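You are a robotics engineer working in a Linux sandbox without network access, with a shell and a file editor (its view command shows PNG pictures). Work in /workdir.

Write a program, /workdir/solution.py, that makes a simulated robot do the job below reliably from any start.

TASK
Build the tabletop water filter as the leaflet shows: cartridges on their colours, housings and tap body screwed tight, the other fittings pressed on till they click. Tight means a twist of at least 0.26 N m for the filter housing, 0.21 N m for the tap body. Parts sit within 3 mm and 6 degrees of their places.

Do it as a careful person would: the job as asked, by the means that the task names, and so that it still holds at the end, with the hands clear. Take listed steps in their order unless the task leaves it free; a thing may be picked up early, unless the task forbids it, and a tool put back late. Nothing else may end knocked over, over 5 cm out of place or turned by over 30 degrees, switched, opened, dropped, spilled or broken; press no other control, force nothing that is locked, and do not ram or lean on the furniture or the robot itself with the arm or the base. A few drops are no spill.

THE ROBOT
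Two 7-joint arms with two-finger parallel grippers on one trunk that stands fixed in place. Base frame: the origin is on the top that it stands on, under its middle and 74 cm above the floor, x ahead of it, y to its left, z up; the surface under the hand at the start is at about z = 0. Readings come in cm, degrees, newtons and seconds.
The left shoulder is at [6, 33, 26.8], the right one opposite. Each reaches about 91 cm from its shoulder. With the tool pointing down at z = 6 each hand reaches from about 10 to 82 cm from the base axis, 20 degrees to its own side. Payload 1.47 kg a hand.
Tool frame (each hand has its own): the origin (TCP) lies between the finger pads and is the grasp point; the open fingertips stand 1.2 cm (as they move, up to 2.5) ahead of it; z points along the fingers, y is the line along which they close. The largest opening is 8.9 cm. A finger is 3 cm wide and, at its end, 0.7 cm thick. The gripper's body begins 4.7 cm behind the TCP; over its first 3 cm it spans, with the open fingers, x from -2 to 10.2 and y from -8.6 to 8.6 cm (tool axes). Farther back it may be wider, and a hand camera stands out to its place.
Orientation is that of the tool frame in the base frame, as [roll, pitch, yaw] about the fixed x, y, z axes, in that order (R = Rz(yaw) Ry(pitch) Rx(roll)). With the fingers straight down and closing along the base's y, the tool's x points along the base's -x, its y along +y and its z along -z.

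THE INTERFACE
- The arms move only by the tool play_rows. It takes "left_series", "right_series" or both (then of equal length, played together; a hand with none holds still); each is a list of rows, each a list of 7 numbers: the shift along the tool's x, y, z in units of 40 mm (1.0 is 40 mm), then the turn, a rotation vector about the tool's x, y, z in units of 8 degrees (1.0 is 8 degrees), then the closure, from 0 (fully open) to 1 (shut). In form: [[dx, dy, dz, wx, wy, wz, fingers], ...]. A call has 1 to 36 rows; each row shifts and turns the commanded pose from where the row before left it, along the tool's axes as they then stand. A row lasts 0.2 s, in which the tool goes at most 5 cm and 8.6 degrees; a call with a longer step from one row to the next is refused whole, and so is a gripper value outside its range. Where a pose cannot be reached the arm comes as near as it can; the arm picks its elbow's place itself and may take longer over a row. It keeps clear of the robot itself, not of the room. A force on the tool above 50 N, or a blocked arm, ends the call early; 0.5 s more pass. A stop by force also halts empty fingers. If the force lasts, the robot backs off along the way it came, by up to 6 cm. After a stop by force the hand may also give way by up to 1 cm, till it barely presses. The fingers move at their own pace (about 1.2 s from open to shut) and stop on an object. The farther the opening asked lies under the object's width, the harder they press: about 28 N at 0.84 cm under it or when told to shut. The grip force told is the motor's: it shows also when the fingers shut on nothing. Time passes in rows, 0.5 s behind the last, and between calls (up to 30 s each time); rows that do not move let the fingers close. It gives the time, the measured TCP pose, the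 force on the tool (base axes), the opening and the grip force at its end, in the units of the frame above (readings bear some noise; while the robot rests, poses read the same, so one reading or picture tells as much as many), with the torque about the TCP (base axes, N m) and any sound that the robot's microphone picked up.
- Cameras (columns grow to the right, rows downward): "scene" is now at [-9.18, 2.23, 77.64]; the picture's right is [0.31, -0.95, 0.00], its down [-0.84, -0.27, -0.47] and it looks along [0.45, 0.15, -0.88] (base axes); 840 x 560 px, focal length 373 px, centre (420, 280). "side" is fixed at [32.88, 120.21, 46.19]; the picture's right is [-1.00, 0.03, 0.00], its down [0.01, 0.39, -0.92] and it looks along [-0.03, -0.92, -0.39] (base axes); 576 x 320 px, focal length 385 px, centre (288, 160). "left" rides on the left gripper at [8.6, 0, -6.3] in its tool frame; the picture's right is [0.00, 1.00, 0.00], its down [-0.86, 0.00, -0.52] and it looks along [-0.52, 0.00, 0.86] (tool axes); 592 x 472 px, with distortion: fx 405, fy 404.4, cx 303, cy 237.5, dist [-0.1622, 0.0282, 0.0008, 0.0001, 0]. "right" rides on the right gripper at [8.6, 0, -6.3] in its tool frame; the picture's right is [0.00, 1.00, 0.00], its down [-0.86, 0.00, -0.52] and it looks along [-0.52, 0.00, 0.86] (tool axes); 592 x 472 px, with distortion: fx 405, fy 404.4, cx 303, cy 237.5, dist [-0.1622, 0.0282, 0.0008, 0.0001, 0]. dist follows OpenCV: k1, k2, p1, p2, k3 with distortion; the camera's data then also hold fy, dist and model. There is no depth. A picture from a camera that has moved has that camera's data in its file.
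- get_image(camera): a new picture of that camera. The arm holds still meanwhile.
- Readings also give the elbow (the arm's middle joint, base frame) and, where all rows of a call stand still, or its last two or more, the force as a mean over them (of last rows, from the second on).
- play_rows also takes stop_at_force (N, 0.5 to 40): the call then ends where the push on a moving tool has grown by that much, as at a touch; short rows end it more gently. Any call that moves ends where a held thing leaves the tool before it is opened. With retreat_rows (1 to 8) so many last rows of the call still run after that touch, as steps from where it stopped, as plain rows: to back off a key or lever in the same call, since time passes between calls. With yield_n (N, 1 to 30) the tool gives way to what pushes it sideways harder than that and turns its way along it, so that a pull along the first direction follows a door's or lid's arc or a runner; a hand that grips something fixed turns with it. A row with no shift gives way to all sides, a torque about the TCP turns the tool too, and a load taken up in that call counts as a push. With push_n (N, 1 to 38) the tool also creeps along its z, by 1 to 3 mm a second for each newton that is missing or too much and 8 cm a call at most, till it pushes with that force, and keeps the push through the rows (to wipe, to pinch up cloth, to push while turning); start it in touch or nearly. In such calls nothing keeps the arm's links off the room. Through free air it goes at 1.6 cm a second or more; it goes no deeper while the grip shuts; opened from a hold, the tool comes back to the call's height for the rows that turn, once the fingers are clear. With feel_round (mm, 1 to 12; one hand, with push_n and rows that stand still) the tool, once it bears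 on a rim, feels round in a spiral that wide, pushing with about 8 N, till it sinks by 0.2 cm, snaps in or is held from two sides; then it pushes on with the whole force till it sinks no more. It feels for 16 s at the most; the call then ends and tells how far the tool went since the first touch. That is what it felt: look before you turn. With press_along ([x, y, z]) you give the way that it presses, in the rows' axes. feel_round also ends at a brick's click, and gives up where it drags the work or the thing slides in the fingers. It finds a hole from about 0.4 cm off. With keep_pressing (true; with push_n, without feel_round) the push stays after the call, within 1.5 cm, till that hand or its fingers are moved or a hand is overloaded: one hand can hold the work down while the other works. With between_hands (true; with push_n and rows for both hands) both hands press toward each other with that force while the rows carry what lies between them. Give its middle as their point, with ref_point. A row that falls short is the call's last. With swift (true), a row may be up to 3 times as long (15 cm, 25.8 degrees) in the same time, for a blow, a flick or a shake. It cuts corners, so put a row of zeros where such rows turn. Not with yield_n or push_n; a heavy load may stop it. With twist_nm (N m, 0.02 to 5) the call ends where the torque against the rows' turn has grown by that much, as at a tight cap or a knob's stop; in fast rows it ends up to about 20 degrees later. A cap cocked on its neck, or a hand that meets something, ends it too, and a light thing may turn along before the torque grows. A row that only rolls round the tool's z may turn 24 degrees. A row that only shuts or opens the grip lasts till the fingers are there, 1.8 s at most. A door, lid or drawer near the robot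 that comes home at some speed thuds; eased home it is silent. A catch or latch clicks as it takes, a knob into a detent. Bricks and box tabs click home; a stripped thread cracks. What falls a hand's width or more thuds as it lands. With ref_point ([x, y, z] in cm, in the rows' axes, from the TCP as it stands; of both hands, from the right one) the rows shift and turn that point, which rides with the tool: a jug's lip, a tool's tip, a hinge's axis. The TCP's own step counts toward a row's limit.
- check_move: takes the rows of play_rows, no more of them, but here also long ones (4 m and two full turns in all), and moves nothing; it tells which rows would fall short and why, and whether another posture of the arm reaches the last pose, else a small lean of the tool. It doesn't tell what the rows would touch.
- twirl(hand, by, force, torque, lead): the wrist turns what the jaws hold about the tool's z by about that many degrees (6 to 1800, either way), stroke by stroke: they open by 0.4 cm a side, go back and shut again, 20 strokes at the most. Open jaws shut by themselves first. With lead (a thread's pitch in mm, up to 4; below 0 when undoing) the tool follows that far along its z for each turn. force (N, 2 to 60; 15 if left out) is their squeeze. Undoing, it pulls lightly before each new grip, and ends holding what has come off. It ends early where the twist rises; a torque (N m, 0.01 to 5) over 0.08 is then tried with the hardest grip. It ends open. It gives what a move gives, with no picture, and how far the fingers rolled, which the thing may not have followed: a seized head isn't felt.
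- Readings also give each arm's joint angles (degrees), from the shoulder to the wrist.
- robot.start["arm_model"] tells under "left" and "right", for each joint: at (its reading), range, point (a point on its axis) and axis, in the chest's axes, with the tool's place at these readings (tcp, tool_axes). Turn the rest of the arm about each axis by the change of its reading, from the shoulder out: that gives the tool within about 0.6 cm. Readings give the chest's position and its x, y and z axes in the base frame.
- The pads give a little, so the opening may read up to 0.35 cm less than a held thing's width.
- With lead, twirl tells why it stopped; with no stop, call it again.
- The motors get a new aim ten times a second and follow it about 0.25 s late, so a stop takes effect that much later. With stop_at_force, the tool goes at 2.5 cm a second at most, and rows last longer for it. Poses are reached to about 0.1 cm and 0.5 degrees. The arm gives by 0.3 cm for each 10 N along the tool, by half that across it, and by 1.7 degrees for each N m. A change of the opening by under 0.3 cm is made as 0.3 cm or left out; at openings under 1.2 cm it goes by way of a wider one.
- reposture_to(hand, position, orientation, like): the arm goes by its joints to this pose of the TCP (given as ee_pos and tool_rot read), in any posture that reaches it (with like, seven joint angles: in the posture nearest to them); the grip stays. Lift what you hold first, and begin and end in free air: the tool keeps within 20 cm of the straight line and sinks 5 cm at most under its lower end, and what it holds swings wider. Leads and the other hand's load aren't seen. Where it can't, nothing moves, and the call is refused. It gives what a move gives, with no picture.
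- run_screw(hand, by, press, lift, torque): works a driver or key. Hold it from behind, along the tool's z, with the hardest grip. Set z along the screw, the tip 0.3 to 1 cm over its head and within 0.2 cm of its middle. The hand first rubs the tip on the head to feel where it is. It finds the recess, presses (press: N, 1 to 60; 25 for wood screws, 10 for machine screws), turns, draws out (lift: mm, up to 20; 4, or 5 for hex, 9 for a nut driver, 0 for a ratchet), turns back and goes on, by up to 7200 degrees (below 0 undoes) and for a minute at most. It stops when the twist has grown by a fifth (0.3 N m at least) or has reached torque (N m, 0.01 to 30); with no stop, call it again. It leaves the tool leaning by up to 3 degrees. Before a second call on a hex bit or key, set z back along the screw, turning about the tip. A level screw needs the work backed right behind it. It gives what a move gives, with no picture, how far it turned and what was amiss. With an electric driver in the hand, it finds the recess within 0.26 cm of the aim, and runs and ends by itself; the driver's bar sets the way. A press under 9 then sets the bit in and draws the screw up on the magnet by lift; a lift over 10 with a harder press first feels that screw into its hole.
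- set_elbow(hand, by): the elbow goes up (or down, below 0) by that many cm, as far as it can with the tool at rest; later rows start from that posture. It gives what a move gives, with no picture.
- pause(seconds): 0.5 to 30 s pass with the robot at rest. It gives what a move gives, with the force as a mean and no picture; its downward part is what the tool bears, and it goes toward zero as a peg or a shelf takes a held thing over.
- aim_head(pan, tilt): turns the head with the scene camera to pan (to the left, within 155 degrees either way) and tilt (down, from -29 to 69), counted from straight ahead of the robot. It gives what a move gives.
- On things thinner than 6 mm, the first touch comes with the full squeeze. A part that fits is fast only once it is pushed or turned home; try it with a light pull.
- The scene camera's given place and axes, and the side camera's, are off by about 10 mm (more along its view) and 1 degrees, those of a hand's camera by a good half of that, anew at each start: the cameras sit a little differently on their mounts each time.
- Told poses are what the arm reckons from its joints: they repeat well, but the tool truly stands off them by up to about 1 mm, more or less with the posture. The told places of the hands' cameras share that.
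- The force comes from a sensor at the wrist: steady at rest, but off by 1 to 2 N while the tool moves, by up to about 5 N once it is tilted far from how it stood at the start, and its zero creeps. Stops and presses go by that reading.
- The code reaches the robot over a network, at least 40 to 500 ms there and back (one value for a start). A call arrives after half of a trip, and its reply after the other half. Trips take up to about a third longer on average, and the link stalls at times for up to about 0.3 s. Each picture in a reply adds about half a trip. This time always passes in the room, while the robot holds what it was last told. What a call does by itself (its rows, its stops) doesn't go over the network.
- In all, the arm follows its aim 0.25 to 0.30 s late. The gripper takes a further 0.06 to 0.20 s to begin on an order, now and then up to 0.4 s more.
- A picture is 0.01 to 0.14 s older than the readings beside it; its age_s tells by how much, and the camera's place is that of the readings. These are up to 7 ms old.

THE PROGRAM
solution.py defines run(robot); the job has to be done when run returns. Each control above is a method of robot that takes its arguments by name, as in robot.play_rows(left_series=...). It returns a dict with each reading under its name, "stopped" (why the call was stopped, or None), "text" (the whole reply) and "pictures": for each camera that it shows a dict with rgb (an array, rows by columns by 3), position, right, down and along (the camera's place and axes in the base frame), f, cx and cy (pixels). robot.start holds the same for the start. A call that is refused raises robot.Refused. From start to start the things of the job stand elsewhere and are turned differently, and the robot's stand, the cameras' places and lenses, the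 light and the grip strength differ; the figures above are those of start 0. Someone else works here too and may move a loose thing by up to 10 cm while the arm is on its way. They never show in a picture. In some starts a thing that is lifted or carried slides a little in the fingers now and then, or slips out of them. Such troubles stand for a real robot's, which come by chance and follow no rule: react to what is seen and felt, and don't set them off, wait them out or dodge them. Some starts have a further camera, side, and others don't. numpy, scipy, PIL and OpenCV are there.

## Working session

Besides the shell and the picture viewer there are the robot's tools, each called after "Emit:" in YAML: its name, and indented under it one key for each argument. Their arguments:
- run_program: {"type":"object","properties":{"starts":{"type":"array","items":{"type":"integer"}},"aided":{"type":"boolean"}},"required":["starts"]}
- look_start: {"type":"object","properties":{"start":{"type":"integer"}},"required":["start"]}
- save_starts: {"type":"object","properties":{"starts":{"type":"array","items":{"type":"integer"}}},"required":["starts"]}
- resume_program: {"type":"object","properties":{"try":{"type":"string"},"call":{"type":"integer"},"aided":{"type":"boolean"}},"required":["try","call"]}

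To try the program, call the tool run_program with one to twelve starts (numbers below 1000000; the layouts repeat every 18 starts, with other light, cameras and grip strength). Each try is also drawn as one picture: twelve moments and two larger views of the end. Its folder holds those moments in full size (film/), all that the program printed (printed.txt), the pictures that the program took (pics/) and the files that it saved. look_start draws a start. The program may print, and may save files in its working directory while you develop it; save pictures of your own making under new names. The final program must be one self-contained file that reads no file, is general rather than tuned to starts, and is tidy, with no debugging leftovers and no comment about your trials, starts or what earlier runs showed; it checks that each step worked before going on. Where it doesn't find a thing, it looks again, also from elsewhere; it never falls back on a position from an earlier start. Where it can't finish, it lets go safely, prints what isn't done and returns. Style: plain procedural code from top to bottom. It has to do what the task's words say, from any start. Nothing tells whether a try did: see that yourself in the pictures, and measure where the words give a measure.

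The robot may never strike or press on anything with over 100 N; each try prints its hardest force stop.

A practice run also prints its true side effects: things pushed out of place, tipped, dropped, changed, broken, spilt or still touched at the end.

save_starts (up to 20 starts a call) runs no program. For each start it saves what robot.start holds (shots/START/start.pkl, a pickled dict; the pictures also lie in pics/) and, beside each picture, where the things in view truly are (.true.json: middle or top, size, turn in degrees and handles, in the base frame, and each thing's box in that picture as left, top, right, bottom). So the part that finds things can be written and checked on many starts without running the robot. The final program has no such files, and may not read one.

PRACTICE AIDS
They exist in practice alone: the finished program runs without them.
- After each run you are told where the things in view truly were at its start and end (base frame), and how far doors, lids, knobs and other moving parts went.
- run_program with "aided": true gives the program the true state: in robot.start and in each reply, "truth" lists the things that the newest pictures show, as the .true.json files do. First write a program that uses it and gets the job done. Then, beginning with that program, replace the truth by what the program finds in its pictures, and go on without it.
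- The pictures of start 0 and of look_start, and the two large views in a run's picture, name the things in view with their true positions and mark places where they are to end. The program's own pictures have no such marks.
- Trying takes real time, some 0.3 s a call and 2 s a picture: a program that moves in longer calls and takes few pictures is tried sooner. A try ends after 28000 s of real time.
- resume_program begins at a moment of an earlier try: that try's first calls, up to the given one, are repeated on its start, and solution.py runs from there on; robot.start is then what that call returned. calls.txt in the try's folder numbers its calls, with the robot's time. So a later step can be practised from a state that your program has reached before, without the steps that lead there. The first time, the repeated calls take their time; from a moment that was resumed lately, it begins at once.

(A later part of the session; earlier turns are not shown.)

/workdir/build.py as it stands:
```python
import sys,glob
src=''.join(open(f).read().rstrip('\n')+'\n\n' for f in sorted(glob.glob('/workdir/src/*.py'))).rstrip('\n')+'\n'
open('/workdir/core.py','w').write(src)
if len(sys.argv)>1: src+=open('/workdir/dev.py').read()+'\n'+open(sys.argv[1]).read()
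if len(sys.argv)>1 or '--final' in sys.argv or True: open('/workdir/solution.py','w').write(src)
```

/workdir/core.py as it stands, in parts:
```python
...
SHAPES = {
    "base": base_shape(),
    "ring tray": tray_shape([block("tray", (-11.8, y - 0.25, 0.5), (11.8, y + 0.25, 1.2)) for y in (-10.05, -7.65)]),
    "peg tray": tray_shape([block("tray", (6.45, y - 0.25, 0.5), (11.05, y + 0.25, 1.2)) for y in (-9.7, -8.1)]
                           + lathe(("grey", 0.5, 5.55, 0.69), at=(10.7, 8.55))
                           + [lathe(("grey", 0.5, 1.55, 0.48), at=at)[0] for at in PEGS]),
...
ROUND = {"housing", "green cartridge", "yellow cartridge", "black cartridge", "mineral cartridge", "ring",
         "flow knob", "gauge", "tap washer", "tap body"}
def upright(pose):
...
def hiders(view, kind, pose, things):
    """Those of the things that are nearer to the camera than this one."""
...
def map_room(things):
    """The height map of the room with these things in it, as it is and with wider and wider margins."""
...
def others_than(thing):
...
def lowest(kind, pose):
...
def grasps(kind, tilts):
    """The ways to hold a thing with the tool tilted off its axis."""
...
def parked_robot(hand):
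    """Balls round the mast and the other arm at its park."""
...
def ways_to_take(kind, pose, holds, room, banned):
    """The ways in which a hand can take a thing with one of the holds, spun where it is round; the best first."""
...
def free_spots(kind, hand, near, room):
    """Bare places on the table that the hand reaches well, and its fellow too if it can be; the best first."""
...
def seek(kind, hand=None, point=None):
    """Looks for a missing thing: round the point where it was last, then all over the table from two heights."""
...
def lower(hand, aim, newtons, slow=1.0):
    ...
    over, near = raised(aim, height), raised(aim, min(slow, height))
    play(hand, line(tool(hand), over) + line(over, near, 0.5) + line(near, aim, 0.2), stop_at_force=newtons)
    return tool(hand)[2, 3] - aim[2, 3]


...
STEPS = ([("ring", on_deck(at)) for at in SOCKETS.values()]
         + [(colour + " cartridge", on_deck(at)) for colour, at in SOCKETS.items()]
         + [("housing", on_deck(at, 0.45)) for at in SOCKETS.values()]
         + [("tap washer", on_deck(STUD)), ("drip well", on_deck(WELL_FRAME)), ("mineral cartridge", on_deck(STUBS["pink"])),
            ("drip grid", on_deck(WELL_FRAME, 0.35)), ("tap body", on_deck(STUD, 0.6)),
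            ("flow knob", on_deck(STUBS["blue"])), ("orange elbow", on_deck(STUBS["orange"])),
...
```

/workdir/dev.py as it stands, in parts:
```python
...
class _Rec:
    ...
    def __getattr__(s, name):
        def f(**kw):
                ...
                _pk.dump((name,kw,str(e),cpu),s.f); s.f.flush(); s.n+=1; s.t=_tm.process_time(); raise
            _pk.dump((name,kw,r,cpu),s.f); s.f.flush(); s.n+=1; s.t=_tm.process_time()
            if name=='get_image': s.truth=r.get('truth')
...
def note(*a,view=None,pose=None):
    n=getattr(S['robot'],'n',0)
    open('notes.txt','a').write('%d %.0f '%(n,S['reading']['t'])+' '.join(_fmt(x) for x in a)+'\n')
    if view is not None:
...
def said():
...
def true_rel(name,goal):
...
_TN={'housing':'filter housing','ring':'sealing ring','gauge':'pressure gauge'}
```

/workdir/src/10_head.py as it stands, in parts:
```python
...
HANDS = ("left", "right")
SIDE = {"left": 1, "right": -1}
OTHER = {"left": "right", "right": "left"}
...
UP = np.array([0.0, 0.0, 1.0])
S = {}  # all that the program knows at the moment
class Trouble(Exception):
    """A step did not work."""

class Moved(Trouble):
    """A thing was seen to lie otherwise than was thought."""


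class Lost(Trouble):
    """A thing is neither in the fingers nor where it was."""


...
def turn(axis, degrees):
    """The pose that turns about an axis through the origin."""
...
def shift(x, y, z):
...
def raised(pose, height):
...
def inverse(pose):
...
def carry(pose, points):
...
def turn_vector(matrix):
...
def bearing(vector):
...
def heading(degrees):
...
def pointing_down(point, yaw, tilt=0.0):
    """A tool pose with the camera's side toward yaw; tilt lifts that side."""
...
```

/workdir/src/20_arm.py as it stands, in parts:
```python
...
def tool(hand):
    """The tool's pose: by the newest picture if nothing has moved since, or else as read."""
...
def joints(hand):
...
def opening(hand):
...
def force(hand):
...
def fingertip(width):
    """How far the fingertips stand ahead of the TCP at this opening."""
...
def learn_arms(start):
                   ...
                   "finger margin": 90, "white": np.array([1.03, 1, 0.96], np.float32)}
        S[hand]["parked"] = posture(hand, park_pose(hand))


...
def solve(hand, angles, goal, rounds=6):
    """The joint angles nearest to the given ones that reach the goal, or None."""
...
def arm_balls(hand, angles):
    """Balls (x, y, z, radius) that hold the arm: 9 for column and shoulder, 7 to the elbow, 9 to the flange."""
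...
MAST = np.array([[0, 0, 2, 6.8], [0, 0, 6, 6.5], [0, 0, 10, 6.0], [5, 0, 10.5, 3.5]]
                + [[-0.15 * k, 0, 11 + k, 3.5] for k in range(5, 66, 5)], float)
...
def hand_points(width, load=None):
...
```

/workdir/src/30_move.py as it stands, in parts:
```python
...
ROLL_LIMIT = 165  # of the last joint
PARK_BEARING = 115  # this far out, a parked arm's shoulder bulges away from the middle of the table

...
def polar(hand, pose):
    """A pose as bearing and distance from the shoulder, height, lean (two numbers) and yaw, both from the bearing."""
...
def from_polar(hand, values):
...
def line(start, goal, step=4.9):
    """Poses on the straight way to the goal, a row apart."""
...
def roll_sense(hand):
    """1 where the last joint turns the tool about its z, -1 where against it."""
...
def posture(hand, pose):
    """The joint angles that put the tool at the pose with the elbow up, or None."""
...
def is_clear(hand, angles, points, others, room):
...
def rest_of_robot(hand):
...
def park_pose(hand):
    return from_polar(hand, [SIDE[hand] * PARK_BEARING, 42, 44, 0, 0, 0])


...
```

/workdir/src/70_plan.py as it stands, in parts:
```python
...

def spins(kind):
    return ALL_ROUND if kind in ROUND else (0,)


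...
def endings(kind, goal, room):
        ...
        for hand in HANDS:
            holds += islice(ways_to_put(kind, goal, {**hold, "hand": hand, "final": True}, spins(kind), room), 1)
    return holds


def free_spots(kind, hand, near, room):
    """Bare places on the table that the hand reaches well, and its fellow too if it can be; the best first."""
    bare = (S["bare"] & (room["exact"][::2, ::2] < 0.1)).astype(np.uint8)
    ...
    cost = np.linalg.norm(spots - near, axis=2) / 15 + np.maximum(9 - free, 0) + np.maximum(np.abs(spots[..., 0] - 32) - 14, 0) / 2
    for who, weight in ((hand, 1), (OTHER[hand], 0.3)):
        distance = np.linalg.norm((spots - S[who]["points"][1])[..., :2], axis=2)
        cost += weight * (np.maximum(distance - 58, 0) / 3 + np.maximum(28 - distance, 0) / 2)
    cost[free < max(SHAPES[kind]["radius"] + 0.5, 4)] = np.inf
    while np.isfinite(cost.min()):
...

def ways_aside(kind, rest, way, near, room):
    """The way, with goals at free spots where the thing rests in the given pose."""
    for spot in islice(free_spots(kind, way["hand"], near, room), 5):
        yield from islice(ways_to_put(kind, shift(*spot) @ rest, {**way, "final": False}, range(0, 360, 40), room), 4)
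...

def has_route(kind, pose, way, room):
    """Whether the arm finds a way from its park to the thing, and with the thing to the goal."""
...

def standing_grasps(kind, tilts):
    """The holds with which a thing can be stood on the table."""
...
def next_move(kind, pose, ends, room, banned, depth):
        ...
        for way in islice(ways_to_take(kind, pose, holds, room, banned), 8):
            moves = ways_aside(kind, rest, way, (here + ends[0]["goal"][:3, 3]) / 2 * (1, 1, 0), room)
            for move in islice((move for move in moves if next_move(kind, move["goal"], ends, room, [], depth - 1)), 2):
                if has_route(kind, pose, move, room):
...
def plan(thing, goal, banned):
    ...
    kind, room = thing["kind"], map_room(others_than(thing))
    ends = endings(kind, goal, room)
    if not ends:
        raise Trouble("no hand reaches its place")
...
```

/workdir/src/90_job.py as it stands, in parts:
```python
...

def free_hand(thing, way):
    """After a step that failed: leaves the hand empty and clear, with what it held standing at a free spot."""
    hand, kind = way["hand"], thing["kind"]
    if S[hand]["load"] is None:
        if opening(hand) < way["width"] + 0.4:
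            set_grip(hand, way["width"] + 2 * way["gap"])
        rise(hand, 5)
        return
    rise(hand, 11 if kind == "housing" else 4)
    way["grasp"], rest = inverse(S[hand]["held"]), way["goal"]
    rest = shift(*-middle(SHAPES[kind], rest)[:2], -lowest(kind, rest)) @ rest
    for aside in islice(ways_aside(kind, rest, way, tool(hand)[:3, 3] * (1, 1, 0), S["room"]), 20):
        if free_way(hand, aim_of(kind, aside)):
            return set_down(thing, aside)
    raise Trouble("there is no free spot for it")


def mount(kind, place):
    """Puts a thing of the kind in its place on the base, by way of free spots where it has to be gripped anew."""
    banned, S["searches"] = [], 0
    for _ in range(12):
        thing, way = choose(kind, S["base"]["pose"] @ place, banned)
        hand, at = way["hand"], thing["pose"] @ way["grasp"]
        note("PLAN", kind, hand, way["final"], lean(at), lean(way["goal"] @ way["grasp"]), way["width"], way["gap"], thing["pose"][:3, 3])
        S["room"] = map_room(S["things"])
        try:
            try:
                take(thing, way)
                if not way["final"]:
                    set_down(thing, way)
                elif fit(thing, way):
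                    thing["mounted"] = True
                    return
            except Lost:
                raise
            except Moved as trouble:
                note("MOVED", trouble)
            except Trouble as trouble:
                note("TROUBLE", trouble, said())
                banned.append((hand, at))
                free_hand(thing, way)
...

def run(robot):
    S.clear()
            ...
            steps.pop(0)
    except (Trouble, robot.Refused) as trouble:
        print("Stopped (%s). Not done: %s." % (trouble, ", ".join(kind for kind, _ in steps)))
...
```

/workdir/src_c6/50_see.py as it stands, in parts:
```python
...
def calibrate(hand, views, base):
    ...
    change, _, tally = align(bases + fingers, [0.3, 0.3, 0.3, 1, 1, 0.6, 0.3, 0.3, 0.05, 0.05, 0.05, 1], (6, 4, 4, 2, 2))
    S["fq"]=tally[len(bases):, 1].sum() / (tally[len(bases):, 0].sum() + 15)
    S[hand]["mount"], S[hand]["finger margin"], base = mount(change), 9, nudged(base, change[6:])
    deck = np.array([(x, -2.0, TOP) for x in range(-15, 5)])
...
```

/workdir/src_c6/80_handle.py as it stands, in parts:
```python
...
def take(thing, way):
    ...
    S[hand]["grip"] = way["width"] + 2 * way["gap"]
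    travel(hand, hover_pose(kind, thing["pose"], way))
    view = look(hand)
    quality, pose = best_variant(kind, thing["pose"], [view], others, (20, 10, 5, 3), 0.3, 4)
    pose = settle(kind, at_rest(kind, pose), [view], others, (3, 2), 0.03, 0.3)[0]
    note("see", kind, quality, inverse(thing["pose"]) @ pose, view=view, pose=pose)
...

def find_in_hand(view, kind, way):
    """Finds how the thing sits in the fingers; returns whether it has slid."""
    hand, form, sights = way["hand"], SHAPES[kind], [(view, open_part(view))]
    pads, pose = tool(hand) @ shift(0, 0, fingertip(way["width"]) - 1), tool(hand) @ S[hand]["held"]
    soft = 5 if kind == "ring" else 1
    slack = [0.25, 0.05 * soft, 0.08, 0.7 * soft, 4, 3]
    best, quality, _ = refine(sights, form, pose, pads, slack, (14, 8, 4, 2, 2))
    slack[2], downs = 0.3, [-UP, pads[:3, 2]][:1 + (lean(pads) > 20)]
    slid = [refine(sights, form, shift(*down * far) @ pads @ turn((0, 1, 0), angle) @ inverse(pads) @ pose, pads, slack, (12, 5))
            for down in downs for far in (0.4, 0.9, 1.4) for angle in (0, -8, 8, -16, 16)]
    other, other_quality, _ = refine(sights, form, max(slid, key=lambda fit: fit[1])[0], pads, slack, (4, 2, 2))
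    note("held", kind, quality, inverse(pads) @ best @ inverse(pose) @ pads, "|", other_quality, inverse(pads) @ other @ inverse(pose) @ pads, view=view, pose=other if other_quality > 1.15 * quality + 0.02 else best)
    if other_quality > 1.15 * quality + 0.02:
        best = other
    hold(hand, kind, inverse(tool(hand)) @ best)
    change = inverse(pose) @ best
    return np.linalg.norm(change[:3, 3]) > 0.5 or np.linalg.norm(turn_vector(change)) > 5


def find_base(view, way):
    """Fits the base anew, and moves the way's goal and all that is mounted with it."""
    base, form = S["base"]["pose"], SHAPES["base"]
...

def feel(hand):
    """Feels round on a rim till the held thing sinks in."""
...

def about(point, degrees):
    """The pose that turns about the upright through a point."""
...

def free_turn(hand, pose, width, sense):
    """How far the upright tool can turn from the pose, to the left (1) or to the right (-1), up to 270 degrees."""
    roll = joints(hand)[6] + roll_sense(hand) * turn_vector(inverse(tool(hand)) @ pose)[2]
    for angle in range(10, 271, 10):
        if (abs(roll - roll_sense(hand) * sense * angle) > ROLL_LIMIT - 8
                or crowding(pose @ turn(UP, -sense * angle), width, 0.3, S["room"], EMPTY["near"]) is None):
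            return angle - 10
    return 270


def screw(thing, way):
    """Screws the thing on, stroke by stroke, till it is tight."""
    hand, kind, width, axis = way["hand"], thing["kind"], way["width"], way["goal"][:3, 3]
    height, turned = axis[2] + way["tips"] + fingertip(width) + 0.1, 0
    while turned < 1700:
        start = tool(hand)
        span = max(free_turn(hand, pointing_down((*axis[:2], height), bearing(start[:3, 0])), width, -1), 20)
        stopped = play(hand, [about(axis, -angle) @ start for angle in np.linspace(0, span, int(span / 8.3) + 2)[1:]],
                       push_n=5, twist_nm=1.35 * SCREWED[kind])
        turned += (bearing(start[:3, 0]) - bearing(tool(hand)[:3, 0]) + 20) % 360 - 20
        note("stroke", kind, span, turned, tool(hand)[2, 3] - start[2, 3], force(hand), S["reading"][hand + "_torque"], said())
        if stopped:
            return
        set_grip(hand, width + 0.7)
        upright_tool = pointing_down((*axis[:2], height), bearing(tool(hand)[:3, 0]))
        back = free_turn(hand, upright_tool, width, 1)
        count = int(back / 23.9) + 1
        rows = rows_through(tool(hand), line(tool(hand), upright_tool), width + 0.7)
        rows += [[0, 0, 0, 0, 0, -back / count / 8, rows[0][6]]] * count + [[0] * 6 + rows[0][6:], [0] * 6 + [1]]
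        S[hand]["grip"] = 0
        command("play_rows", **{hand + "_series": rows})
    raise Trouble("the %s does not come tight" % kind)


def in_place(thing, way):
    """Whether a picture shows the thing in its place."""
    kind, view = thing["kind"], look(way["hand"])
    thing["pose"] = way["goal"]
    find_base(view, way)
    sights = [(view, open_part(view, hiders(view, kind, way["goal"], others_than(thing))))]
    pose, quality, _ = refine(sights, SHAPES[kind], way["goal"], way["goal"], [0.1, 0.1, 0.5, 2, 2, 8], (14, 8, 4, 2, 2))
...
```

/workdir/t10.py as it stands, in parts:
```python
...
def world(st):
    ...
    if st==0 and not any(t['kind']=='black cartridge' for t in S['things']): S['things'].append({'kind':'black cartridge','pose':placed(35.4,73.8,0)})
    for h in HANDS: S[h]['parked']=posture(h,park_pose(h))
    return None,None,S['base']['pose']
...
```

```bash
cd /workdir; python3 t11.py 12:hou 13:hou 2>&1 | cut -c1-200 | grep -v "end tilt"; cat > t20.py <<'E'
from t11 import *
for st in (12,13):
    b,t,goal=upto(st,'hou'); g=grasps('housing',(0,))[0]['grasp']
    for yaw in (0,60,120,180,240,300):
        p=goal@turn(UP,yaw)@g; q=posture('right',p)
        if q is None: continue
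        pose,balls=arm_balls('right',q); o=parked_robot('right')
        D=np.linalg.norm(balls[9:,None,:3]-o[:,:3],axis=2)-balls[9:,3:]-o[:,3]; i,j=np.unravel_index(D.argmin(),D.shape)
        sk=carry(pose,hand_points(5.6)); E=(np.linalg.norm(sk[:,None]-o[:,:3],axis=2)-o[:,3])
        print(st,yaw,q.round(),D.min().round(1),i+9,j-len(MAST),balls[i+9],o[j],E.min().round(1))
E
python3 t20.py
```

```text
== 12:hou at [22.8 73.   2.8] axis [-0.59  0.8   0.  ] goal [18. 26.] 20
 ends []
       ['[ 31. -82.   0. 182.   0.  80.  51.] m-1 gap1.5 head11.0', '[78. 30. -0. 92. -0. 58. 58.] m88 gap0.8 head11.0']
       ['[ 31. -82.   0. 182.   0.  80. -69.] m-1 gap1.5 head11.0', 'noIK [  78.   60.   13.   -0.   -0. -178.]']
       ['noIK [-31.  14.  14.   0.  -0. 171.]', '[ 78.  29.  -0.  92.  -0.  59. -62.] m89 gap-0.6 head12.0']
       ['[  46. -100.   12.  186.   -2.   87.   65.] m-5 gap-0.9 head10.8', '[ 82.  25.  -1. 101. -18.  48.  73.] m80 gap0.3 head10.8']
       ['[ 17. -88. -13. 183.   2.  83. -84.] m-2 gap0.5 head10.8', 'noIK [  78.   60.   14.   -1.   15. -178.]']
       ['noIK [-31.  14.  15.   2.  15. 171.]', '[ 74.  25.   0. 100.  18.  50. -77.] m81 gap0.5 head11.8']
       ['[ 24. -61.  -8. 174.   3.  78.  40.] m7 gap4.5 head10.8', '[74. 37. -1. 80. 13. 73. 49.] m81 gap2.6 head10.8']
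       ['[ 40. -67.  10. 177.  -3.  78. -56.] m4 gap3.5 head10.8', 'noIK [  78.   60.   14.    0.  -15. -178.]']
       ['noIK [-31.  15.  15.  -2. -15. 171.]', '[ 82.  35.   1.  81. -14.  73. -52.] m83 gap-5.1 head11.8']
== 13:hou at [12.5 64.7  2.8] axis [-0.31 -0.95  0.  ] goal [23. 33.] -32
 ends []
       ['[ -1. -68.  -0. 178.   0.  69. -32.] m3 gap3.0 head11.0', '[ 75.  50.   0.  58.  -0.  71. 107.] m61 gap-0.0 head11.0']
       ['[  -1.  -68.   -0.  178.    0.   69. -152.] m3 gap3.0 head11.0', '[  75.   50.    0.   58.   -0.   71. -133.] m42 gap-0.0 head11.0']
       ['[ -1. -69.  -0. 177.   0.  72.  88.] m4 gap3.8 head12.0', '[ 75.  50.   0.  57.  -0.  73. -13.] m60 gap-0.0 head12.0']
       ['[-10. -95.  -8. 187.   2.  76. -42.] m-6 gap-1.3 head10.8', '[ 80.  59.  -0.  43. -14.  84. 114.] m46 gap-4.8 head10.8']
       ['[  -3.  -47.   -4.  169.    3.   72. -159.] m12 gap5.1 head10.7', 'noIK [ 75.  68.  14.  11.  10. 133.]']
       ['[  8. -66.  11. 176.  -5.  72. 102.] m5 gap4.3 head11.8', '[ 74.  36.   0.  84.   4.  45. -17.] m82 gap1.8 head11.8']
       ['[  2. -47.   5. 169.  -3.  72. -25.] m12 gap7.8 head10.8', '[71. 46.  1. 67. 15. 65. 96.] m70 gap3.4 head10.8']
       ['[   8.  -97.    7.  188.   -2.   77. -144.] m-7 gap-1.6 head10.8', '[  79.   40.   -1.   78.  -14.   53. -123.] m52 gap-2.9 head10.8']
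       ['[ -9. -64. -11. 175.   5.  72.  73.] m6 gap4.4 head11.8', 'noIK [75. 68. 15. -4. 15. 13.]']
12 0 [78. 30. -0. 92. -0. 58. 58.] 0.8 22 8 [18.39 25.5  38.35  4.4 ] [12.14 34.04 39.68  5.5 ] 1.7
12 60 [78. 30. -0. 92. -0. 58. -2.] 0.8 22 8 [18.39 25.51 38.35  4.4 ] [12.14 34.04 39.68  5.5 ] 2.0
12 120 [ 78.  30.  -0.  92.  -0.  58. -62.] 0.8 22 8 [18.39 25.51 38.35  4.4 ] [12.14 34.04 39.68  5.5 ] -0.6
12 180 [  78.   30.   -0.   92.   -0.   58. -122.] 0.8 22 8 [18.38 25.51 38.35  4.4 ] [12.14 34.04 39.68  5.5 ] 1.7
12 300 [ 78.  30.  -0.  92.  -0.  58. 118.] 0.8 22 8 [18.38 25.5  38.35  4.4 ] [12.14 34.04 39.68  5.5 ] 0.5
13 0 [ 75.  50.   0.  58.  -0.  71. 107.] -0.0 23 7 [23.22 33.19 33.31  4.4 ] [13.64 35.56 33.75  5.5 ] -0.3
13 60 [75. 50.  0. 58. -0. 71. 47.] -0.0 23 7 [23.21 33.19 33.31  4.4 ] [13.64 35.56 33.75  5.5 ] 0.9
13 120 [ 75.  50.   0.  58.  -0.  71. -13.] -0.0 23 7 [23.21 33.18 33.31  4.4 ] [13.64 35.56 33.75  5.5 ] 0.9
13 180 [ 75.  50.   0.  58.  -0.  71. -73.] -0.0 23 7 [23.21 33.18 33.31  4.4 ] [13.64 35.56 33.75  5.5 ] 0.4
13 240 [  75.   50.    0.   58.   -0.   71. -133.] -0.0 23 7 [23.22 33.18 33.31  4.4 ] [13.64 35.56 33.75  5.5 ] 1.2
```

```bash
cd /workdir; python3 - <<'E'
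s=open('src/30_move.py').read()
s=s.replace('''PARK_BEARING = 115  # this far out, a parked arm's shoulder bulges away from the middle of the table''','''PARKS = (115, 160)  # bearings at which an idle arm's shoulder bulges away from the middle of the table''')
s=s.replace('''    return from_polar(hand, [SIDE[hand] * PARK_BEARING, 42, 44, 0, 0, 0])
''','''    return from_polar(hand, [SIDE[hand] * S["park"], 42, 44, 0, 0, 0])


def choose_park(around):
    S["park"] = around
    for hand in HANDS:
        S[hand]["parked"] = posture(hand, park_pose(hand))
''')
open('src/30_move.py','w').write(s)
s=open('src/20_arm.py').read()
s=s.replace('''        S[hand]["parked"] = posture(hand, park_pose(hand))
''','''    choose_park(PARKS[0])
''')
open('src/20_arm.py','w').write(s)
s=open('src/70_plan.py').read()
a=s.index('    ends = endings(kind, goal, room)\n    if not ends')
s=s[:a]+'''    for around in PARKS:
        choose_park(around)
        ends = endings(kind, goal, room)
        for depth in range(3 if ends else 0):
            way = next_move(kind, thing["pose"], ends, room, banned, depth)
            if way:
                return way
    raise Trouble("no hand finds a way to move it")
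'''
s=s.replace('''def spins(kind):''','''def touches(hand, width, height):
    """The ways to set a hand's fingertips, that far apart, at a height on a thing's axis."""
    return [{"cost": abs(tilt) / 4, "hand": hand, "width": width,
             "grasp": pointing_down((0, 0, height), yaw, tilt) @ shift(1.5 * np.sign(tilt), 0, -fingertip(width))}
            for tilt in FROM_ABOVE for yaw in range(0, 360, 15)]


def spins(kind):''')
open('src/70_plan.py','w').write(s)
E
sed -i "s/    for h in HANDS: S\[h\]\['parked'\]=posture(h,park_pose(h))/    choose_park(115)/" t10.py; python3 build.py; python3 t10.py 12 13
```

```text
12 |rin l30/30 |rin l |rin l |yel l15/15 |bla l |gre l |hou l r45/45 r[147s] |hou l |hou l |tap l |dri l |min l |dri l15/15 |tap l30/60 l@-80 |flo r30/30@50 |ora r21/70 r |red r21/70 r |gau l |spo l 154s
13 |rin l15/15 |rin l |rin l |yel l15/15 |bla l |gre l |hou l22/70 r |hou l |hou l |tap l |dri r |min l45/45 l |dri l15/15 |tap l@-80 |flo r30/30@40 |ora l14/14 r45/45 r |red r4/4 l31/60 r30/30 |gau r |spo r 11s
```

```bash
cd /workdir; python3 - <<'E'
s=open('src/70_plan.py').read()
s=s.replace('''            holds += islice(ways_to_put(kind, goal, {**hold, "hand": hand, "final": True}, spins(kind), room), 1)
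''','''            ways = islice(ways_to_put(kind, goal, {**hold, "hand": hand, "final": True}, spins(kind), room), 4)
            holds += islice((way for way in ways if brings(kind, park_pose(hand), S[hand]["parked"], way, room)), 1)
''')
a=s.index('def has_route('); b=s.index('def standing_grasps')
s=s[:a]+'''def brings(kind, start, angles, way, room):
    """Whether the arm finds a way from the start, with the thing in its hand, to the hover over the goal."""
    load = hand_points(way["width"], carry(inverse(way["grasp"]), SHAPES[kind]["points"][::3]))
    end = raised(release_pose(kind, way["goal"], way) @ way["grasp"], hover_height(kind, way))
    return route(way["hand"], start, angles, end, load, room, parked_robot(way["hand"])) is not None


def has_route(kind, pose, way, room):
    """Whether the arm finds a way from its park to the thing, and with the thing to the goal."""
    hand, at, points = way["hand"], pose @ way["grasp"], hand_points(way["width"] + 2 * way["gap"])
    there = route(hand, park_pose(hand), S[hand]["parked"], hover_pose(kind, pose, way), points, room, parked_robot(hand))
    return there and brings(kind, at, solve(hand, there[-1], at, 12), way, room)


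'''+s[b:]
a=s.index('    for around in PARKS:\n        choose_park(around)\n        ends')
s=s[:a]+'''    ends = {}
    for depth, around in product(range(3), PARKS):
        choose_park(around)
        ends[around] = ends[around] if depth else endings(kind, goal, room) if upright(thing["pose"]) or True else None
        way = ends[around] and next_move(kind, thing["pose"], ends[around], room, banned, depth)
        if way:
            return way
    raise Trouble("no hand finds a way to move it")
'''
s=s.replace('''        ends[around] = ends[around] if depth else endings(kind, goal, room) if upright(thing["pose"]) or True else None
''','''        if around not in ends:
            ends[around] = endings(kind, goal, room)
''')
open('src/70_plan.py','w').write(s)
E
python3 build.py; python3 t10.py 12 13 0
```

```text
12 |rin l30/30 |rin l |rin l |yel l15/15 |bla l |gre l |hou l r45/45 r[160s] |hou l |hou l |tap l |dri l |min l |dri l15/15 |tap l30/60 l@-80 |flo r30/30@50 |ora r21/70 r |red r21/70 r |gau l |spo l 175s
13 |rin l15/15 |rin l |rin l |yel l15/15 |bla l |gre l |hou l22/70 r |hou l |hou l |tap l |dri r |min l45/45 l |dri l15/15 |tap l@-80 |flo r30/30@40 |ora l14/14 r45/45 r |red r4/4 r21/70 r30/30 |gau r |spo r 22s
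0 |rin l |rin l |rin l |yel l |bla l |gre l |hou l31/60 l |hou l55/35 l |hou l |tap l |dri l |min l45/45 l |dri l15/15 |tap r10/10 r30/60 r@-90 |flo r30/30@-90 |ora r45/45 r |red r16/16 r45/45 l30/30 |gau r |spo l 23s
```

```bash
cd /workdir; cat > t21.py <<'E'
from t11 import *
b,t,goal=upto(12,'hou'); room=map_room(others_than(t))
for a in PARKS:
    choose_park(a); t0=time.process_time(); E=endings('housing',goal,room); print(a,[(e['hand'],polar(e['hand'],e['goal']@e['grasp']).round(),e['cost']) for e in E],time.process_time()-t0)
    for sp in islice(free_spots('housing','left',np.array([20,50,0]),room),6):
        t0=time.process_time(); W=list(islice(ways_to_take('housing',shift(*sp),E,room,[]),8)); print(sp,len(W),time.process_time()-t0)
E
python3 t21.py
```

```text
115 [] 0.340808401
[14.25 60.25  0.  ] 0 0.0018358009999999148
[14.25 50.25  0.  ] 0 0.0017560000000000908
[44.25 74.25  0.  ] 0 0.0015741300000000624
[12.25 70.25  0.  ] 0 0.0015718309999999125
[54.25 36.25  0.  ] 0 0.0015185110000000002
[56.25 46.25  0.  ] 0 0.0015442409999999462
160 [('right', array([78., 60., 13., -0., -0.,  2.]), np.float64(3.4960442982603723)), ('right', array([78., 60., 14., -0., -0.,  2.]), np.float64(4.496027393025921))] 0.33755173000000005
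[14.25 60.25  0.  ] 0 0.033373732999999906
[14.25 50.25  0.  ] 0 0.1489746970000001
[44.25 74.25  0.  ] 0 0.03451375300000015
[12.25 70.25  0.  ] 0 0.03438724399999993
[54.25 36.25  0.  ] 0 0.0345977529999999
[56.25 46.25  0.  ] 0 0.03308245300000001
```

```bash
cd /workdir; python3 - <<'E'
s=open('src/70_plan.py').read()
s=s.replace('''def free_spots(kind, hand, near, room):
    """Bare places on the table that the hand reaches well, and its fellow too if it can be; the best first."""''','''def free_spots(kind, hands, near, room):
    """Bare places on the table that the hands reach well; the best first."""''')
s=s.replace('''    for who, weight in ((hand, 1), (OTHER[hand], 0.3)):
        distance = np.linalg.norm((spots - S[who]["points"][1])[..., :2], axis=2)
        cost += weight * (np.maximum(distance - 58, 0) / 3 + np.maximum(28 - distance, 0) / 2)
''','''    for hand in HANDS:
        distance = np.linalg.norm((spots - S[hand]["points"][1])[..., :2], axis=2)
        cost += (1 if hand in hands else 0.2) * (np.maximum(distance - 56, 0) ** 2 / 25 + np.maximum(28 - distance, 0) / 2)
''')
s=s.replace('''def ways_aside(kind, rest, way, near, room):
    """The way, with goals at free spots where the thing rests in the given pose."""
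    for spot in islice(free_spots(kind, way["hand"], near, room), 5):''','''def ways_aside(kind, rest, way, taker, near, room):
    """The way, with goals at free spots where the thing rests in the given pose for the taker's hand."""
    for spot in islice(free_spots(kind, (way["hand"], taker), near, room), 5):''')
s=s.replace('''            moves = ways_aside(kind, rest, way, (here + ends[0]["goal"][:3, 3]) / 2 * (1, 1, 0), room)
''','''            taker = min(ends, key=lambda end: end["cost"] - 2 * (end["hand"] == way["hand"]))["hand"]
            moves = ways_aside(kind, rest, way, taker, (here + ends[0]["goal"][:3, 3]) / 2 * (1, 1, 0), room)
''')
open('src/70_plan.py','w').write(s)
s=open('src/90_job.py').read()
s=s.replace("ways_aside(kind, rest, way, tool(hand)","ways_aside(kind, rest, way, hand, tool(hand)")
open('src/90_job.py','w').write(s)
E
python3 build.py; (python3 t10.py 0 1 2 3 4 5 6 7 > v/p1.txt 2>&1 &) ; python3 t10.py 8 9 10 11 12 13 14 > v/p2.txt 2>&1; sleep 15; cat v/p1.txt v/p2.txt
```

```text
0 |rin l |rin l |rin l |yel l |bla l |gre l |hou l31/60 l |hou l55/35 l |hou l |tap l |dri l |min l45/45 l |dri l15/15 |tap r10/10 r30/60 r@-90 |flo r30/30@-90 |ora r45/45 r |red r16/16 r45/45 l30/30 |gau r |spo l 23s
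1 |rin r15/15 |rin l15/15 |rin r15/15 |yel r |bla r |gre l |hou l30/60 r |hou l |hou l |tap r |dri r15/15 |min r45/45 l |dri r15/15 |tap r@-80 |flo r30/30@-130 |ora l45/45 r |red l4/4 r45/45 r |gau r |spo r 19s
2 |rin r |rin l |rin l |yel l |bla l |gre l |hou l20/70 l |hou l |hou l |tap r |dri r |min l46/45 l |dri r15/15 |tap r@-90 |flo r30/30@40 |ora l9/16 l31/60 l |red r4/4 l31/60 l |gau r15/15 |spo r 22s
3 |rin r |rin r |rin r |yel l |bla l |gre r |hou l20/70 r |hou r |hou r |tap r |dri r15/15 |min r46/45 r |dri r15/15 |tap r30/60 l@-80 |flo r30/30@40 |ora r4/4 l45/45 l |red r4/4 l45/45 l |gau l15/15 |spo r 23s
4 |rin r15/15 |rin r15/15 |rin r15/15 |yel l |bla l |gre l |hou l22/70 l |hou l |hou l |tap r |dri r |min r20/20 l30/60 r[5s] |dri r15/15 |tap r@-100 |flo l30/30@50 |ora l4/4 l31/60 r |red l26/26 l45/45 l |gau r15/15 |spo r 23s
5 |rin r15/15 |rin r |rin r |yel l |bla l |gre r |hou l30/60 l |hou l |hou l |tap r15/15 |dri r |min r30/60 r |dri r15/15 |tap r l46/45 l@-80 |flo r30/30@-140 |ora r36/36 l21/70 l |red r4/4 l21/70 l |gau l15/15 |spo r 22s
6 |rin r15/15 |rin r |rin r |yel l |bla l |gre l |hou l30/60 l |hou l |hou l |tap r15/15 |dri r |min r45/45 r |dri r15/15 |tap r@-90 |flo l30/30@40 |ora r34/34 l31/60 l |red l19/6 l31/60 l |gau l |spo r 21s
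8 |rin l |rin r |rin r |yel l |bla l |gre l |hou l l45/45 l |hou l |hou l |tap r |dri r |min r22/22! l20/70 r[5s] |dri r15/15 |tap r10/10 l20/70 l@-80 |flo r30/30@80 |ora r21/21 l31/60 r |red r45/45 r |gau l |spo r 28s
9 |rin l |rin l15/15 |rin r |yel l |bla l |gre l |hou l31/60 l |hou l |hou l |tap l30/30 |dri l15/15 |min l r46/45 r[6s] |dri l15/15 |tap r30/60 r@-90 |flo r30/30@50 |ora l31/60 r |red r6/6 l21/70 r |gau l |spo r 27s
10 |rin r |rin r |rin l15/15 |yel l |bla l |gre l |hou l45/45 l |hou r41/60 l |hou l |tap r15/15 |dri l |min r30/60 r |dri r15/15 |tap r l30/60 l@-80 |flo r30/30@-140 |ora r16/16 r31/60 r30/30 |red l6/6 l45/45 l |gau l15/15 |spo r 25s
11 |rin l |rin l |rin r |yel r15/15 |bla l |gre l |hou l36/60 l |hou l |hou l |tap r |dri r |min l30/60 r |dri r15/15 |tap l20/70 l@-80 |flo l30/30@40 |ora r21/70 r |red r16/16 l31/60 r |gau l30/30 |spo r 21s
12 |rin l30/30 |rin l |rin l |yel l15/15 |bla l |gre l |hou l30/60 r |hou l |hou l |tap l |dri l |min l |dri l15/15 |tap l30/60 l@-80 |flo r30/30@50 |ora r21/70 r |red r21/70 r |gau l |spo l 17s
13 |rin l15/15 |rin l |rin l |yel l15/15 |bla l |gre l |hou l22/70 r |hou l |hou l |tap l |dri r |min l45/45 l |dri l15/15 |tap l@-80 |flo r30/30@40 |ora l14/14 r45/45 r |red r4/4 l31/60 r30/30 |gau r |spo r 20s
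14 |rin l15/15 |rin r |rin r |yel l |bla l |gre l |hou l30/60 r |hou l |hou l |tap r |dri r |min r20/70 r |dri r15/15 |tap r45/45 l@-80 |flo l30/30@40 |ora l45/45 r |red r9/16 r45/45 l |gau l |spo r 17s
```

```bash
cd /workdir; cat v/p1.txt | tail -1; python3 - <<'E'
s=open('src/80_handle.py').read()
s=s.replace('''    travel(hand, hover_pose(kind, thing["pose"], way))
''','''    travel(hand, hover_pose(kind, thing["pose"], way))
    if abs(opening(hand) - S[hand]["grip"]) > 0.35:
        set_grip(hand, S[hand]["grip"])
''')
a=s.index('def find_in_hand('); b=s.index('def find_base(')
s=s[:a]+'''def find_in_hand(view, kind, way):
    """Finds how the thing sits in the fingers; returns whether it has slid."""
    hand, form, sights = way["hand"], SHAPES[kind], [(view, open_part(view))]
    pads, pose = tool(hand) @ shift(0, 0, fingertip(way["width"]) - 1), tool(hand) @ S[hand]["held"]
    firm, loose = [0.12, 0.05, 0.05, 0.4, 0.6, 2], [0.3, 0.05, 0.3, 0.7, 4, 3]
    if kind == "ring":
        firm, loose = [0.25, 0.25, 0.08, 3, 3, 3], [0.3, 0.25, 0.3, 4, 4, 3]
    best, quality, _ = refine(sights, form, pose, pads, firm, (12, 7, 4, 2, 2))
    downs = [-UP, pads[:3, 2]][:1 + (lean(pads) > 20)]
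    slid = [refine(sights, form, shift(*down * far) @ pads @ turn((0, 1, 0), angle) @ inverse(pads) @ pose, pads, loose, (12, 5))
            for down in downs for far in (0, 0.5, 1, 1.5) for angle in (0, -8, 8, -16, 16)]
    other, other_quality, _ = refine(sights, form, max(slid, key=lambda fit: fit[1])[0], pads, loose, (4, 2, 2))
    note("held", kind, quality, inverse(pads) @ best @ inverse(pose) @ pads, "|", other_quality, inverse(pads) @ other @ inverse(pose) @ pads, view=view, pose=other if other_quality > 1.15 * quality + 0.02 else best)
    if other_quality > 1.15 * quality + 0.02:
        best = other
    hold(hand, kind, inverse(tool(hand)) @ best)
    change = inverse(pose) @ best
    return np.linalg.norm(change[:3, 3]) > 0.5 or np.linalg.norm(turn_vector(change)) > 5


'''+s[b:]
a=s.index('def feel('); b=s.index('def about(')
s=s[:a]+'''def clicked():
    return "snap" in S["heard"] or "click" in S["heard"]


def push(hand, forces):
    """Pushes straight down with one force after the other, giving way sideways, till a click; then lets up."""
    start, rest, sent = tool(hand), force(hand), np.zeros(3)
    for newtons in forces:
        if clicked():
            break
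        load = force(hand) - rest
        step = np.r_[0.012 * load[:2], 0.03 * (load[2] - newtons)]
        play(hand, [shift(*step) @ tool(hand)] * 2)
        sent += step
        note("push", newtons, force(hand) - rest, (tool(hand) - start)[:3, 3], S["heard"])
    play(hand, [shift(*((tool(hand) - start)[:3, 3] - sent)) @ tool(hand)])


def insert(thing, way):
    """Brings the thing onto its seat, as far as it goes with a light push; where it catches, tries round about."""
    hand, kind = way["hand"], thing["kind"]
    entry, beyond = ENTRY[kind], 0 if kind in DROPPED else 0.3
    limit = entry + 0.35 if kind in SCREWED else np.clip(entry - 0.5, 0.3, 0.75)
    bring(thing, way, hover_height(kind, way))
    if kind == "housing" and (lower(hand, raised(aim_of(kind, way), entry + 2), 5, 0) > 0.5 or sight(thing, way)):
        raise Trouble("the housing does not go over its cartridge")
    aim = aim_of(kind, way)
    for offset in [0 * UP] + [0.18 * heading(around) for around in (0, 180, 60, 240, 120, 300)]:
        short = lower(hand, shift(*(offset - beyond * UP)) @ aim, 4, entry + beyond + 0.3) - beyond
        note("touch", kind, short, tool(hand)[:2, 3] - aim[:2, 3], force(hand), S["heard"])
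        if short > entry + 0.6:
            break
        if short > limit and kind != "ring":
            push(hand, (7, 11))
            short = lower(hand, raised(tool(hand), aim[2, 3] - beyond - tool(hand)[2, 3]), 4, 3) - beyond
            note("felt", kind, short, tool(hand)[:2, 3] - aim[:2, 3], S["heard"])
        if short < limit or clicked():
            return
        rise(hand, entry + 0.4 - short)
    raise Trouble("the %s does not go onto its seat" % kind)


'''+s[b:]
a=s.index('def free_turn(')
s=s[:a]+'''def free_turn(hand, pose, width, sense):
    """How far the upright tool can turn from the pose, to the left (1) or to the right (-1), up to 280 degrees."""
    angles, others = joints(hand), rest_of_robot(hand)
    angles[6] += roll_sense(hand) * turn_vector(inverse(tool(hand)) @ pose)[2]
    for angle in range(10, 281, 10):
        angles[6] -= roll_sense(hand) * sense * 10
        if (abs(angles[6]) > ROLL_LIMIT - 8 or not is_clear(hand, angles, hand_points(width), others, S["room"])
                or crowding(pose @ turn(UP, -sense * angle), width, 0.3, S["room"], EMPTY["near"]) is None):
            return angle - 10
    return 280


def roll_rows(degrees, pace, width):
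    """Rows that roll the tool about its own axis."""
    count = int(abs(degrees) / pace) + 1
    return rows_through(np.eye(4), [turn(UP, degrees * (k + 1) / count) for k in range(count)], width)


def screw(thing, way):
    """Screws the thing on, stroke by stroke, till it is tight."""
    hand, kind, width, axis = way["hand"], thing["kind"], way["width"], way["goal"][:3, 3]
    height, turned, series = axis[2] + way["tips"] + fingertip(width) + 0.1, 0, hand + "_series"
    guard = {"push_n": 5, "twist_nm": 1.3 * SCREWED[kind]}
    while turned < 2200:
        start = tool(hand)
        span = max(free_turn(hand, pointing_down((*axis[:2], height), bearing(start[:3, 0])), width, -1), 20)
        if turned and turned + span < 750:
            stopped = command("play_rows", **{series: roll_rows(span, 23.9, 0)}, **guard)["stopped"]
        else:
            stopped = play(hand, [about(axis, -angle) @ start for angle in np.linspace(0, span, int(span / 8.4) + 2)[1:]], **guard)
        turned += (bearing(start[:3, 0]) - bearing(tool(hand)[:3, 0]) + 20) % 360 - 20
        note("stroke", kind, span, turned, (tool(hand) - start)[:3, 3], force(hand), S["reading"][hand + "_torque"], said())
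        if stopped:
            return
        set_grip(hand, width + 0.7)
        upright_tool = pointing_down((*axis[:2], height), bearing(tool(hand)[:3, 0]))
        rows = rows_through(tool(hand), line(tool(hand), upright_tool), width + 0.7)
        rows += roll_rows(-free_turn(hand, upright_tool, width, 1), 23.9, width + 0.7) + roll_rows(0, 1, width + 0.7)
        S[hand]["grip"] = 0
        command("play_rows", **{series: rows + roll_rows(0, 1, 0)})
    raise Trouble("the %s does not come tight" % kind)


def bear_on(thing, way, width, height, forces):
    """Presses on a thing in its place with the empty fingertips, that far apart and that high above its foot."""
    hand, kind = way["hand"], thing["kind"]
    holds = touches(hand, width and width + 0.55, height, spins(kind)[:1] if kind in ROUND else ALL_ROUND)
    for touch in islice(ways_to_take(kind, way["goal"], holds, S["room"], []), 1):
        aim, S[hand]["grip"] = way["goal"] @ touch["grasp"], width
        travel(hand, raised(aim, 2.5))
        set_grip(hand, width)
        short = lower(hand, raised(aim, -0.3), 4, 1.8) - 0.3
        note("bear", kind, short, lean(aim))
        if forces:
            push(hand, forces)
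        rise(hand, 7)


def in_place(thing, way):
    """Whether a picture shows the thing in its place; keeps where it is seen."""
    kind, view = thing["kind"], look(way["hand"])
    thing["pose"] = way["goal"]
    find_base(view, way)
    sights = [(view, open_part(view, hiders(view, kind, way["goal"], others_than(thing))))]
    fits = [refine(sights, SHAPES[kind], raised(way["goal"], up), way["goal"], [0.1, 0.1, 0.3, 2, 2, 8], (10, 6, 4, 2, 2))
            for up in (0, 0.6)]
    thing["pose"], quality, _ = fits[fits[1][1] > 1.1 * fits[0][1]]
    off = inverse(way["goal"]) @ thing["pose"]
    note("after", kind, quality, off, fits[1][1], "true", true_rel(_TN.get(kind, kind), way["goal"]), view=view, pose=thing["pose"])
    return np.linalg.norm(off[:3, 3]) < 0.38 or kind != "ring"


def fit(thing, way):
    """Puts the held thing in its place, and makes sure that it is there."""
    hand, kind, S["heard"] = way["hand"], thing["kind"], ""
    insert(thing, way)
    if kind in PRESSED:
        push(hand, (11, 16, 20, 24, 27))
    if kind in SCREWED:
        screw(thing, way)
    let_go(thing, way)
    if kind in PRESSED and not clicked():
        bear_on(thing, way, 0, SHAPES[kind]["points"][:, 2].max(), (15, 24, 30, 36))
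    seated = in_place(thing, way)
    if kind == "ring" and not seated:
        bear_on(thing, way, 4.95, 0.45, ())
        seated = in_place(thing, way)
    if not seated or kind in PRESSED and not clicked():
        raise Trouble("the %s does not sit right" % kind)
    thing.update(pose=way["goal"], mounted=True)
'''
open('src/80_handle.py','w').write(s)
s=open('src/70_plan.py').read()
s=s.replace("def touches(hand, width, height):","def touches(hand, width, height, yaws):").replace("for tilt in FROM_ABOVE for yaw in range(0, 360, 15)]","for tilt in FROM_ABOVE for yaw in yaws]")
open('src/70_plan.py','w').write(s)
s=open('src/90_job.py').read()
a=s.index('def free_hand('); b=s.index('def run(')
s=s[:a]+'''def free_hand(thing, way):
    """Leaves the hand empty and clear, with what it held standing at a free spot."""
    hand, kind = way["hand"], thing["kind"]
    if S[hand]["load"] is None:
        if opening(hand) < way["width"] + 0.4:
            set_grip(hand, way["width"] + 2 * way["gap"])
        return rise(hand, np.clip(lacking_height(tool(hand), tool_points(hand), map_room(S["things"]), 0), 0, 12))
    rise(hand, 11 if kind == "housing" else 4)
    way["grasp"], rest = inverse(S[hand]["held"]), way["goal"]
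    rest = shift(*-middle(SHAPES[kind], rest)[:2], -lowest(kind, rest)) @ rest
    for aside in islice(ways_aside(kind, rest, way, hand, tool(hand)[:3, 3] * (1, 1, 0), S["room"]), 20):
        if free_way(hand, aim_of(kind, aside)):
            return set_down(thing, aside)
    raise Trouble("there is no free spot for it")


def move(thing, way, banned):
    """Makes one move of a thing. If that fails, the hand is freed and the hold is not tried again."""
    grip = way["hand"], thing["pose"] @ way["grasp"]
    try:
        take(thing, way)
        if way["final"]:
            fit(thing, way)
        else:
            set_down(thing, way)
    except Trouble as trouble:
        note("TROUBLE", trouble, said())
        banned.append(grip)
        free_hand(thing, way)


def mount(kind, place):
    """Puts a thing of the kind in its place on the base, by way of free spots where it has to be gripped anew."""
    banned, S["searches"] = [], 0
    for _ in range(12):
        thing, way = choose(kind, S["base"]["pose"] @ place, banned)
        hand, S["room"] = way["hand"], map_room(S["things"])
        note("PLAN", kind, hand, way["final"], lean(thing["pose"] @ way["grasp"]), lean(way["goal"] @ way["grasp"]), way["width"], way["gap"], thing["pose"][:3, 3])
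        try:
            move(thing, way, banned)
        except Moved as trouble:
            note("MOVED", trouble)
            continue
        except Lost as trouble:
            note("LOST", trouble, said())
            last = thing["pose"] if S[hand]["load"] is None else tool(hand) @ S[hand]["held"]
            S["things"], S[hand]["load"] = others_than(thing), None
            seek(kind, hand, middle(SHAPES[kind], last))
        if thing.get("mounted"):
            return
    raise Trouble("it did not go on in many tries")


'''+s[b:]
s=s.replace("except (Trouble, robot.Refused) as trouble:","except Trouble as trouble:")
open('src/90_job.py','w').write(s)
s=open('src/10_head.py').read()
s=s.replace("class Moved(Trouble)","class Moved(Exception)").replace("class Lost(Trouble)","class Lost(Exception)")
open('src/10_head.py','w').write(s)
s=open('src/50_see.py').read()
s=s.replace('''    S["fq"]=tally[len(bases):, 1].sum() / (tally[len(bases):, 0].sum() + 15)\n''','')
open('src/50_see.py','w').write(s)
s=open('dev.py').read()
s=s.replace("write('%d %.0f '%(n,S['reading']['t'])","write('%d %.0f '%(n,S['reading']['t'])")
s=s.replace("_pk.dump((name,kw,r,cpu),s.f)","r['wall']=_tm.time(); _pk.dump((name,kw,r,cpu),s.f)")
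open('dev.py','w').write(s)
E
cat fake.py
```

```text
7 |rin l |rin l |rin r |yel l |bla l |gre l |hou l30/60 l |hou l |hou l |tap l |dri l15/15 |min r45/45 r |dri l15/15 |tap l l30/60 l@-80 |flo r30/30@-140 |ora r4/4 l21/70 l |red l21/21 l31/60 r |gau r15/15 |spo r 27s
# kinematic stand-in for the robot, to try motion plans offline
import numpy as np,copy,pickle
from scipy.spatial.transform import Rotation
class Fake:
    class Refused(Exception): pass
    def __init__(s,M,start):
        s.M=M; s.start=start; s.r={k:v for k,v in start.items() if k!='pictures'}; s.t=0; s.calls=0
    def play_rows(s,**kw):
        M=s.M; s.r=dict(s.r); s.calls+=1
        for h in M.HANDS:
            rows=kw.get(h+'_series')
            if not rows: continue
            assert len(rows)<=36,len(rows)
            q=np.array(s.r[h+'_joint angles'],float); T=M.shift(*s.r[h+'_ee_pos']); T[:3,:3]=Rotation.from_euler('xyz',s.r[h+'_tool_rot'],degrees=True).as_matrix()
            for r in rows:
                r=np.array(r); assert np.linalg.norm(r[:3])*4<=5.0 and (np.linalg.norm(r[3:6])*8<=8.6 or (abs(r[:5]).max()<1e-6 and abs(r[5])<=3)),r
                T=M.nudged(T,np.r_[r[:3]*4,r[3:6]*8]); q2=M.solve(h,q,T,20); assert q2 is not None; q=q2
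            s.r[h+'_ee_pos']=list(T[:3,3]); s.r[h+'_tool_rot']=list(Rotation.from_matrix(T[:3,:3]).as_euler('xyz',degrees=True)); s.r[h+'_joint angles']=list(q)
            s.r[h+'_opening']=(1-rows[-1][6])*8.89; s.t+=.2*len(rows)+.7
        s.r['t']=s.t; return s.r
    def get_image(s,camera): s.t+=.3; return {'pictures':{}}
```

```bash
cd /workdir; cat > t22.py <<'E'
# whole job on the kinematic stand-in
from t10 import *
import fake
class F(fake.Fake):
    def play_rows(s,**kw):
        r=super().play_rows(**kw); r['stopped']=None; r['heard']=''; r['text']=''
        for h in HANDS:
            if h+'_series' in kw:
                if kw[h+'_series'][-1][6]>.999: r[h+'_opening']=W[0]
                if 'stop_at_force' in kw: s.t+=.3
                if 'twist_nm' in kw:
                    s.tw+=sum(x[5] for x in kw[h+'_series'])*8
                    if s.tw>1050: s.tw=0; r['stopped']='twist'
                elif len(kw[h+'_series'])==2 and -kw[h+'_series'][0][2]*4<-.4 and 'stop_at_force' not in kw and W[1]: r['heard']='snap'
        return r
    def reposture_to(s,hand,position,orientation,like):
        s.r=dict(s.r); s.calls+=1; s.t+=1+np.abs(np.array(like)-s.r[hand+'_joint angles']).max()/50; s.sw+=1
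        s.r[hand+'_ee_pos']=position; s.r[hand+'_tool_rot']=orientation; s.r[hand+'_joint angles']=like; s.r['stopped']=None; s.r['t']=s.t; return s.r
W=[0,0]
t0=core.take
def take2(thing,way): W[:]=way['width'],thing['kind'] in PRESSED; return t0(thing,way)
core.take=take2; core.look=lambda h:None; core.best_variant=lambda k,p,*a:(.8,p); core.settle=lambda k,p,*a:(p,.8,0); core.find_in_hand=lambda *a:False; core.find_base=lambda *a:None; core.in_place=lambda *a:True; core.said=lambda:''
core.note=lambda *a,**k: a[0] in('TROUBLE','LOST','MOVED','bear') and print('  ',*a)
for st in map(int,sys.argv[1:]):
    world(st); L=lg.load(8 if st>11 else 6,st); R=F(core,L[0][2]); R.tw=R.sw=0; R.r['stopped']=None; S.update(robot=R,reading=R.r,fine={},heard=''); S['room']=map_room(S['things'])
    for h in HANDS: park(h)
    o=''
    for kind,loc in STEPS:
        t=R.t; mount(kind,loc); o+=' %s%.0f'%(kind[:3],R.t-t)
    print(st,o,'total %.0f calls %d swings %d'%(R.t,R.calls,R.sw))
E
python3 build.py; python3 t22.py 12 3 2>&1 | tail -30
```

```text
Still running in the background as job /tmp/bash_jobs.1000/530ba8b6786c (pid 5295).
```

```bash
cd /workdir; kill -- -$(cat /tmp/bash_jobs.1000/530ba8b6786c/pid); sed -i 's/^W=\[0,0\]/W=[0,0]\nimport faulthandler; faulthandler.dump_traceback_later(50,exit=True)/' t22.py; timeout 70 python3 -u t22.py 12 2>&1 | tail -30
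```

```text
Timeout (0:00:50)!
Thread 0x00007fd95b0d8780 (most recent call first):
  File "/workdir/core.py", line 150 in forward
  File "/workdir/core.py", line 160 in solve
  File "/workdir/core.py", line 323 in posture
  File "/workdir/core.py", line 1267 in reaches
  File "/workdir/core.py", line 1297 in <genexpr>
  File "/workdir/core.py", line 1297 in ways_to_take
  File "/workdir/core.py", line 1392 in <genexpr>
  File "/workdir/core.py", line 1393 in <genexpr>
  File "/workdir/core.py", line 1393 in next_move
  File "/workdir/core.py", line 1404 in <genexpr>
  File "/workdir/core.py", line 1404 in next_move
  File "/workdir/core.py", line 1404 in <genexpr>
  File "/workdir/core.py", line 1404 in next_move
  File "/workdir/core.py", line 1418 in plan
  File "/workdir/core.py", line 1819 in choose
  File "/workdir/core.py", line 1860 in mount
  File "/workdir/t22.py", line 30 in <module>
```

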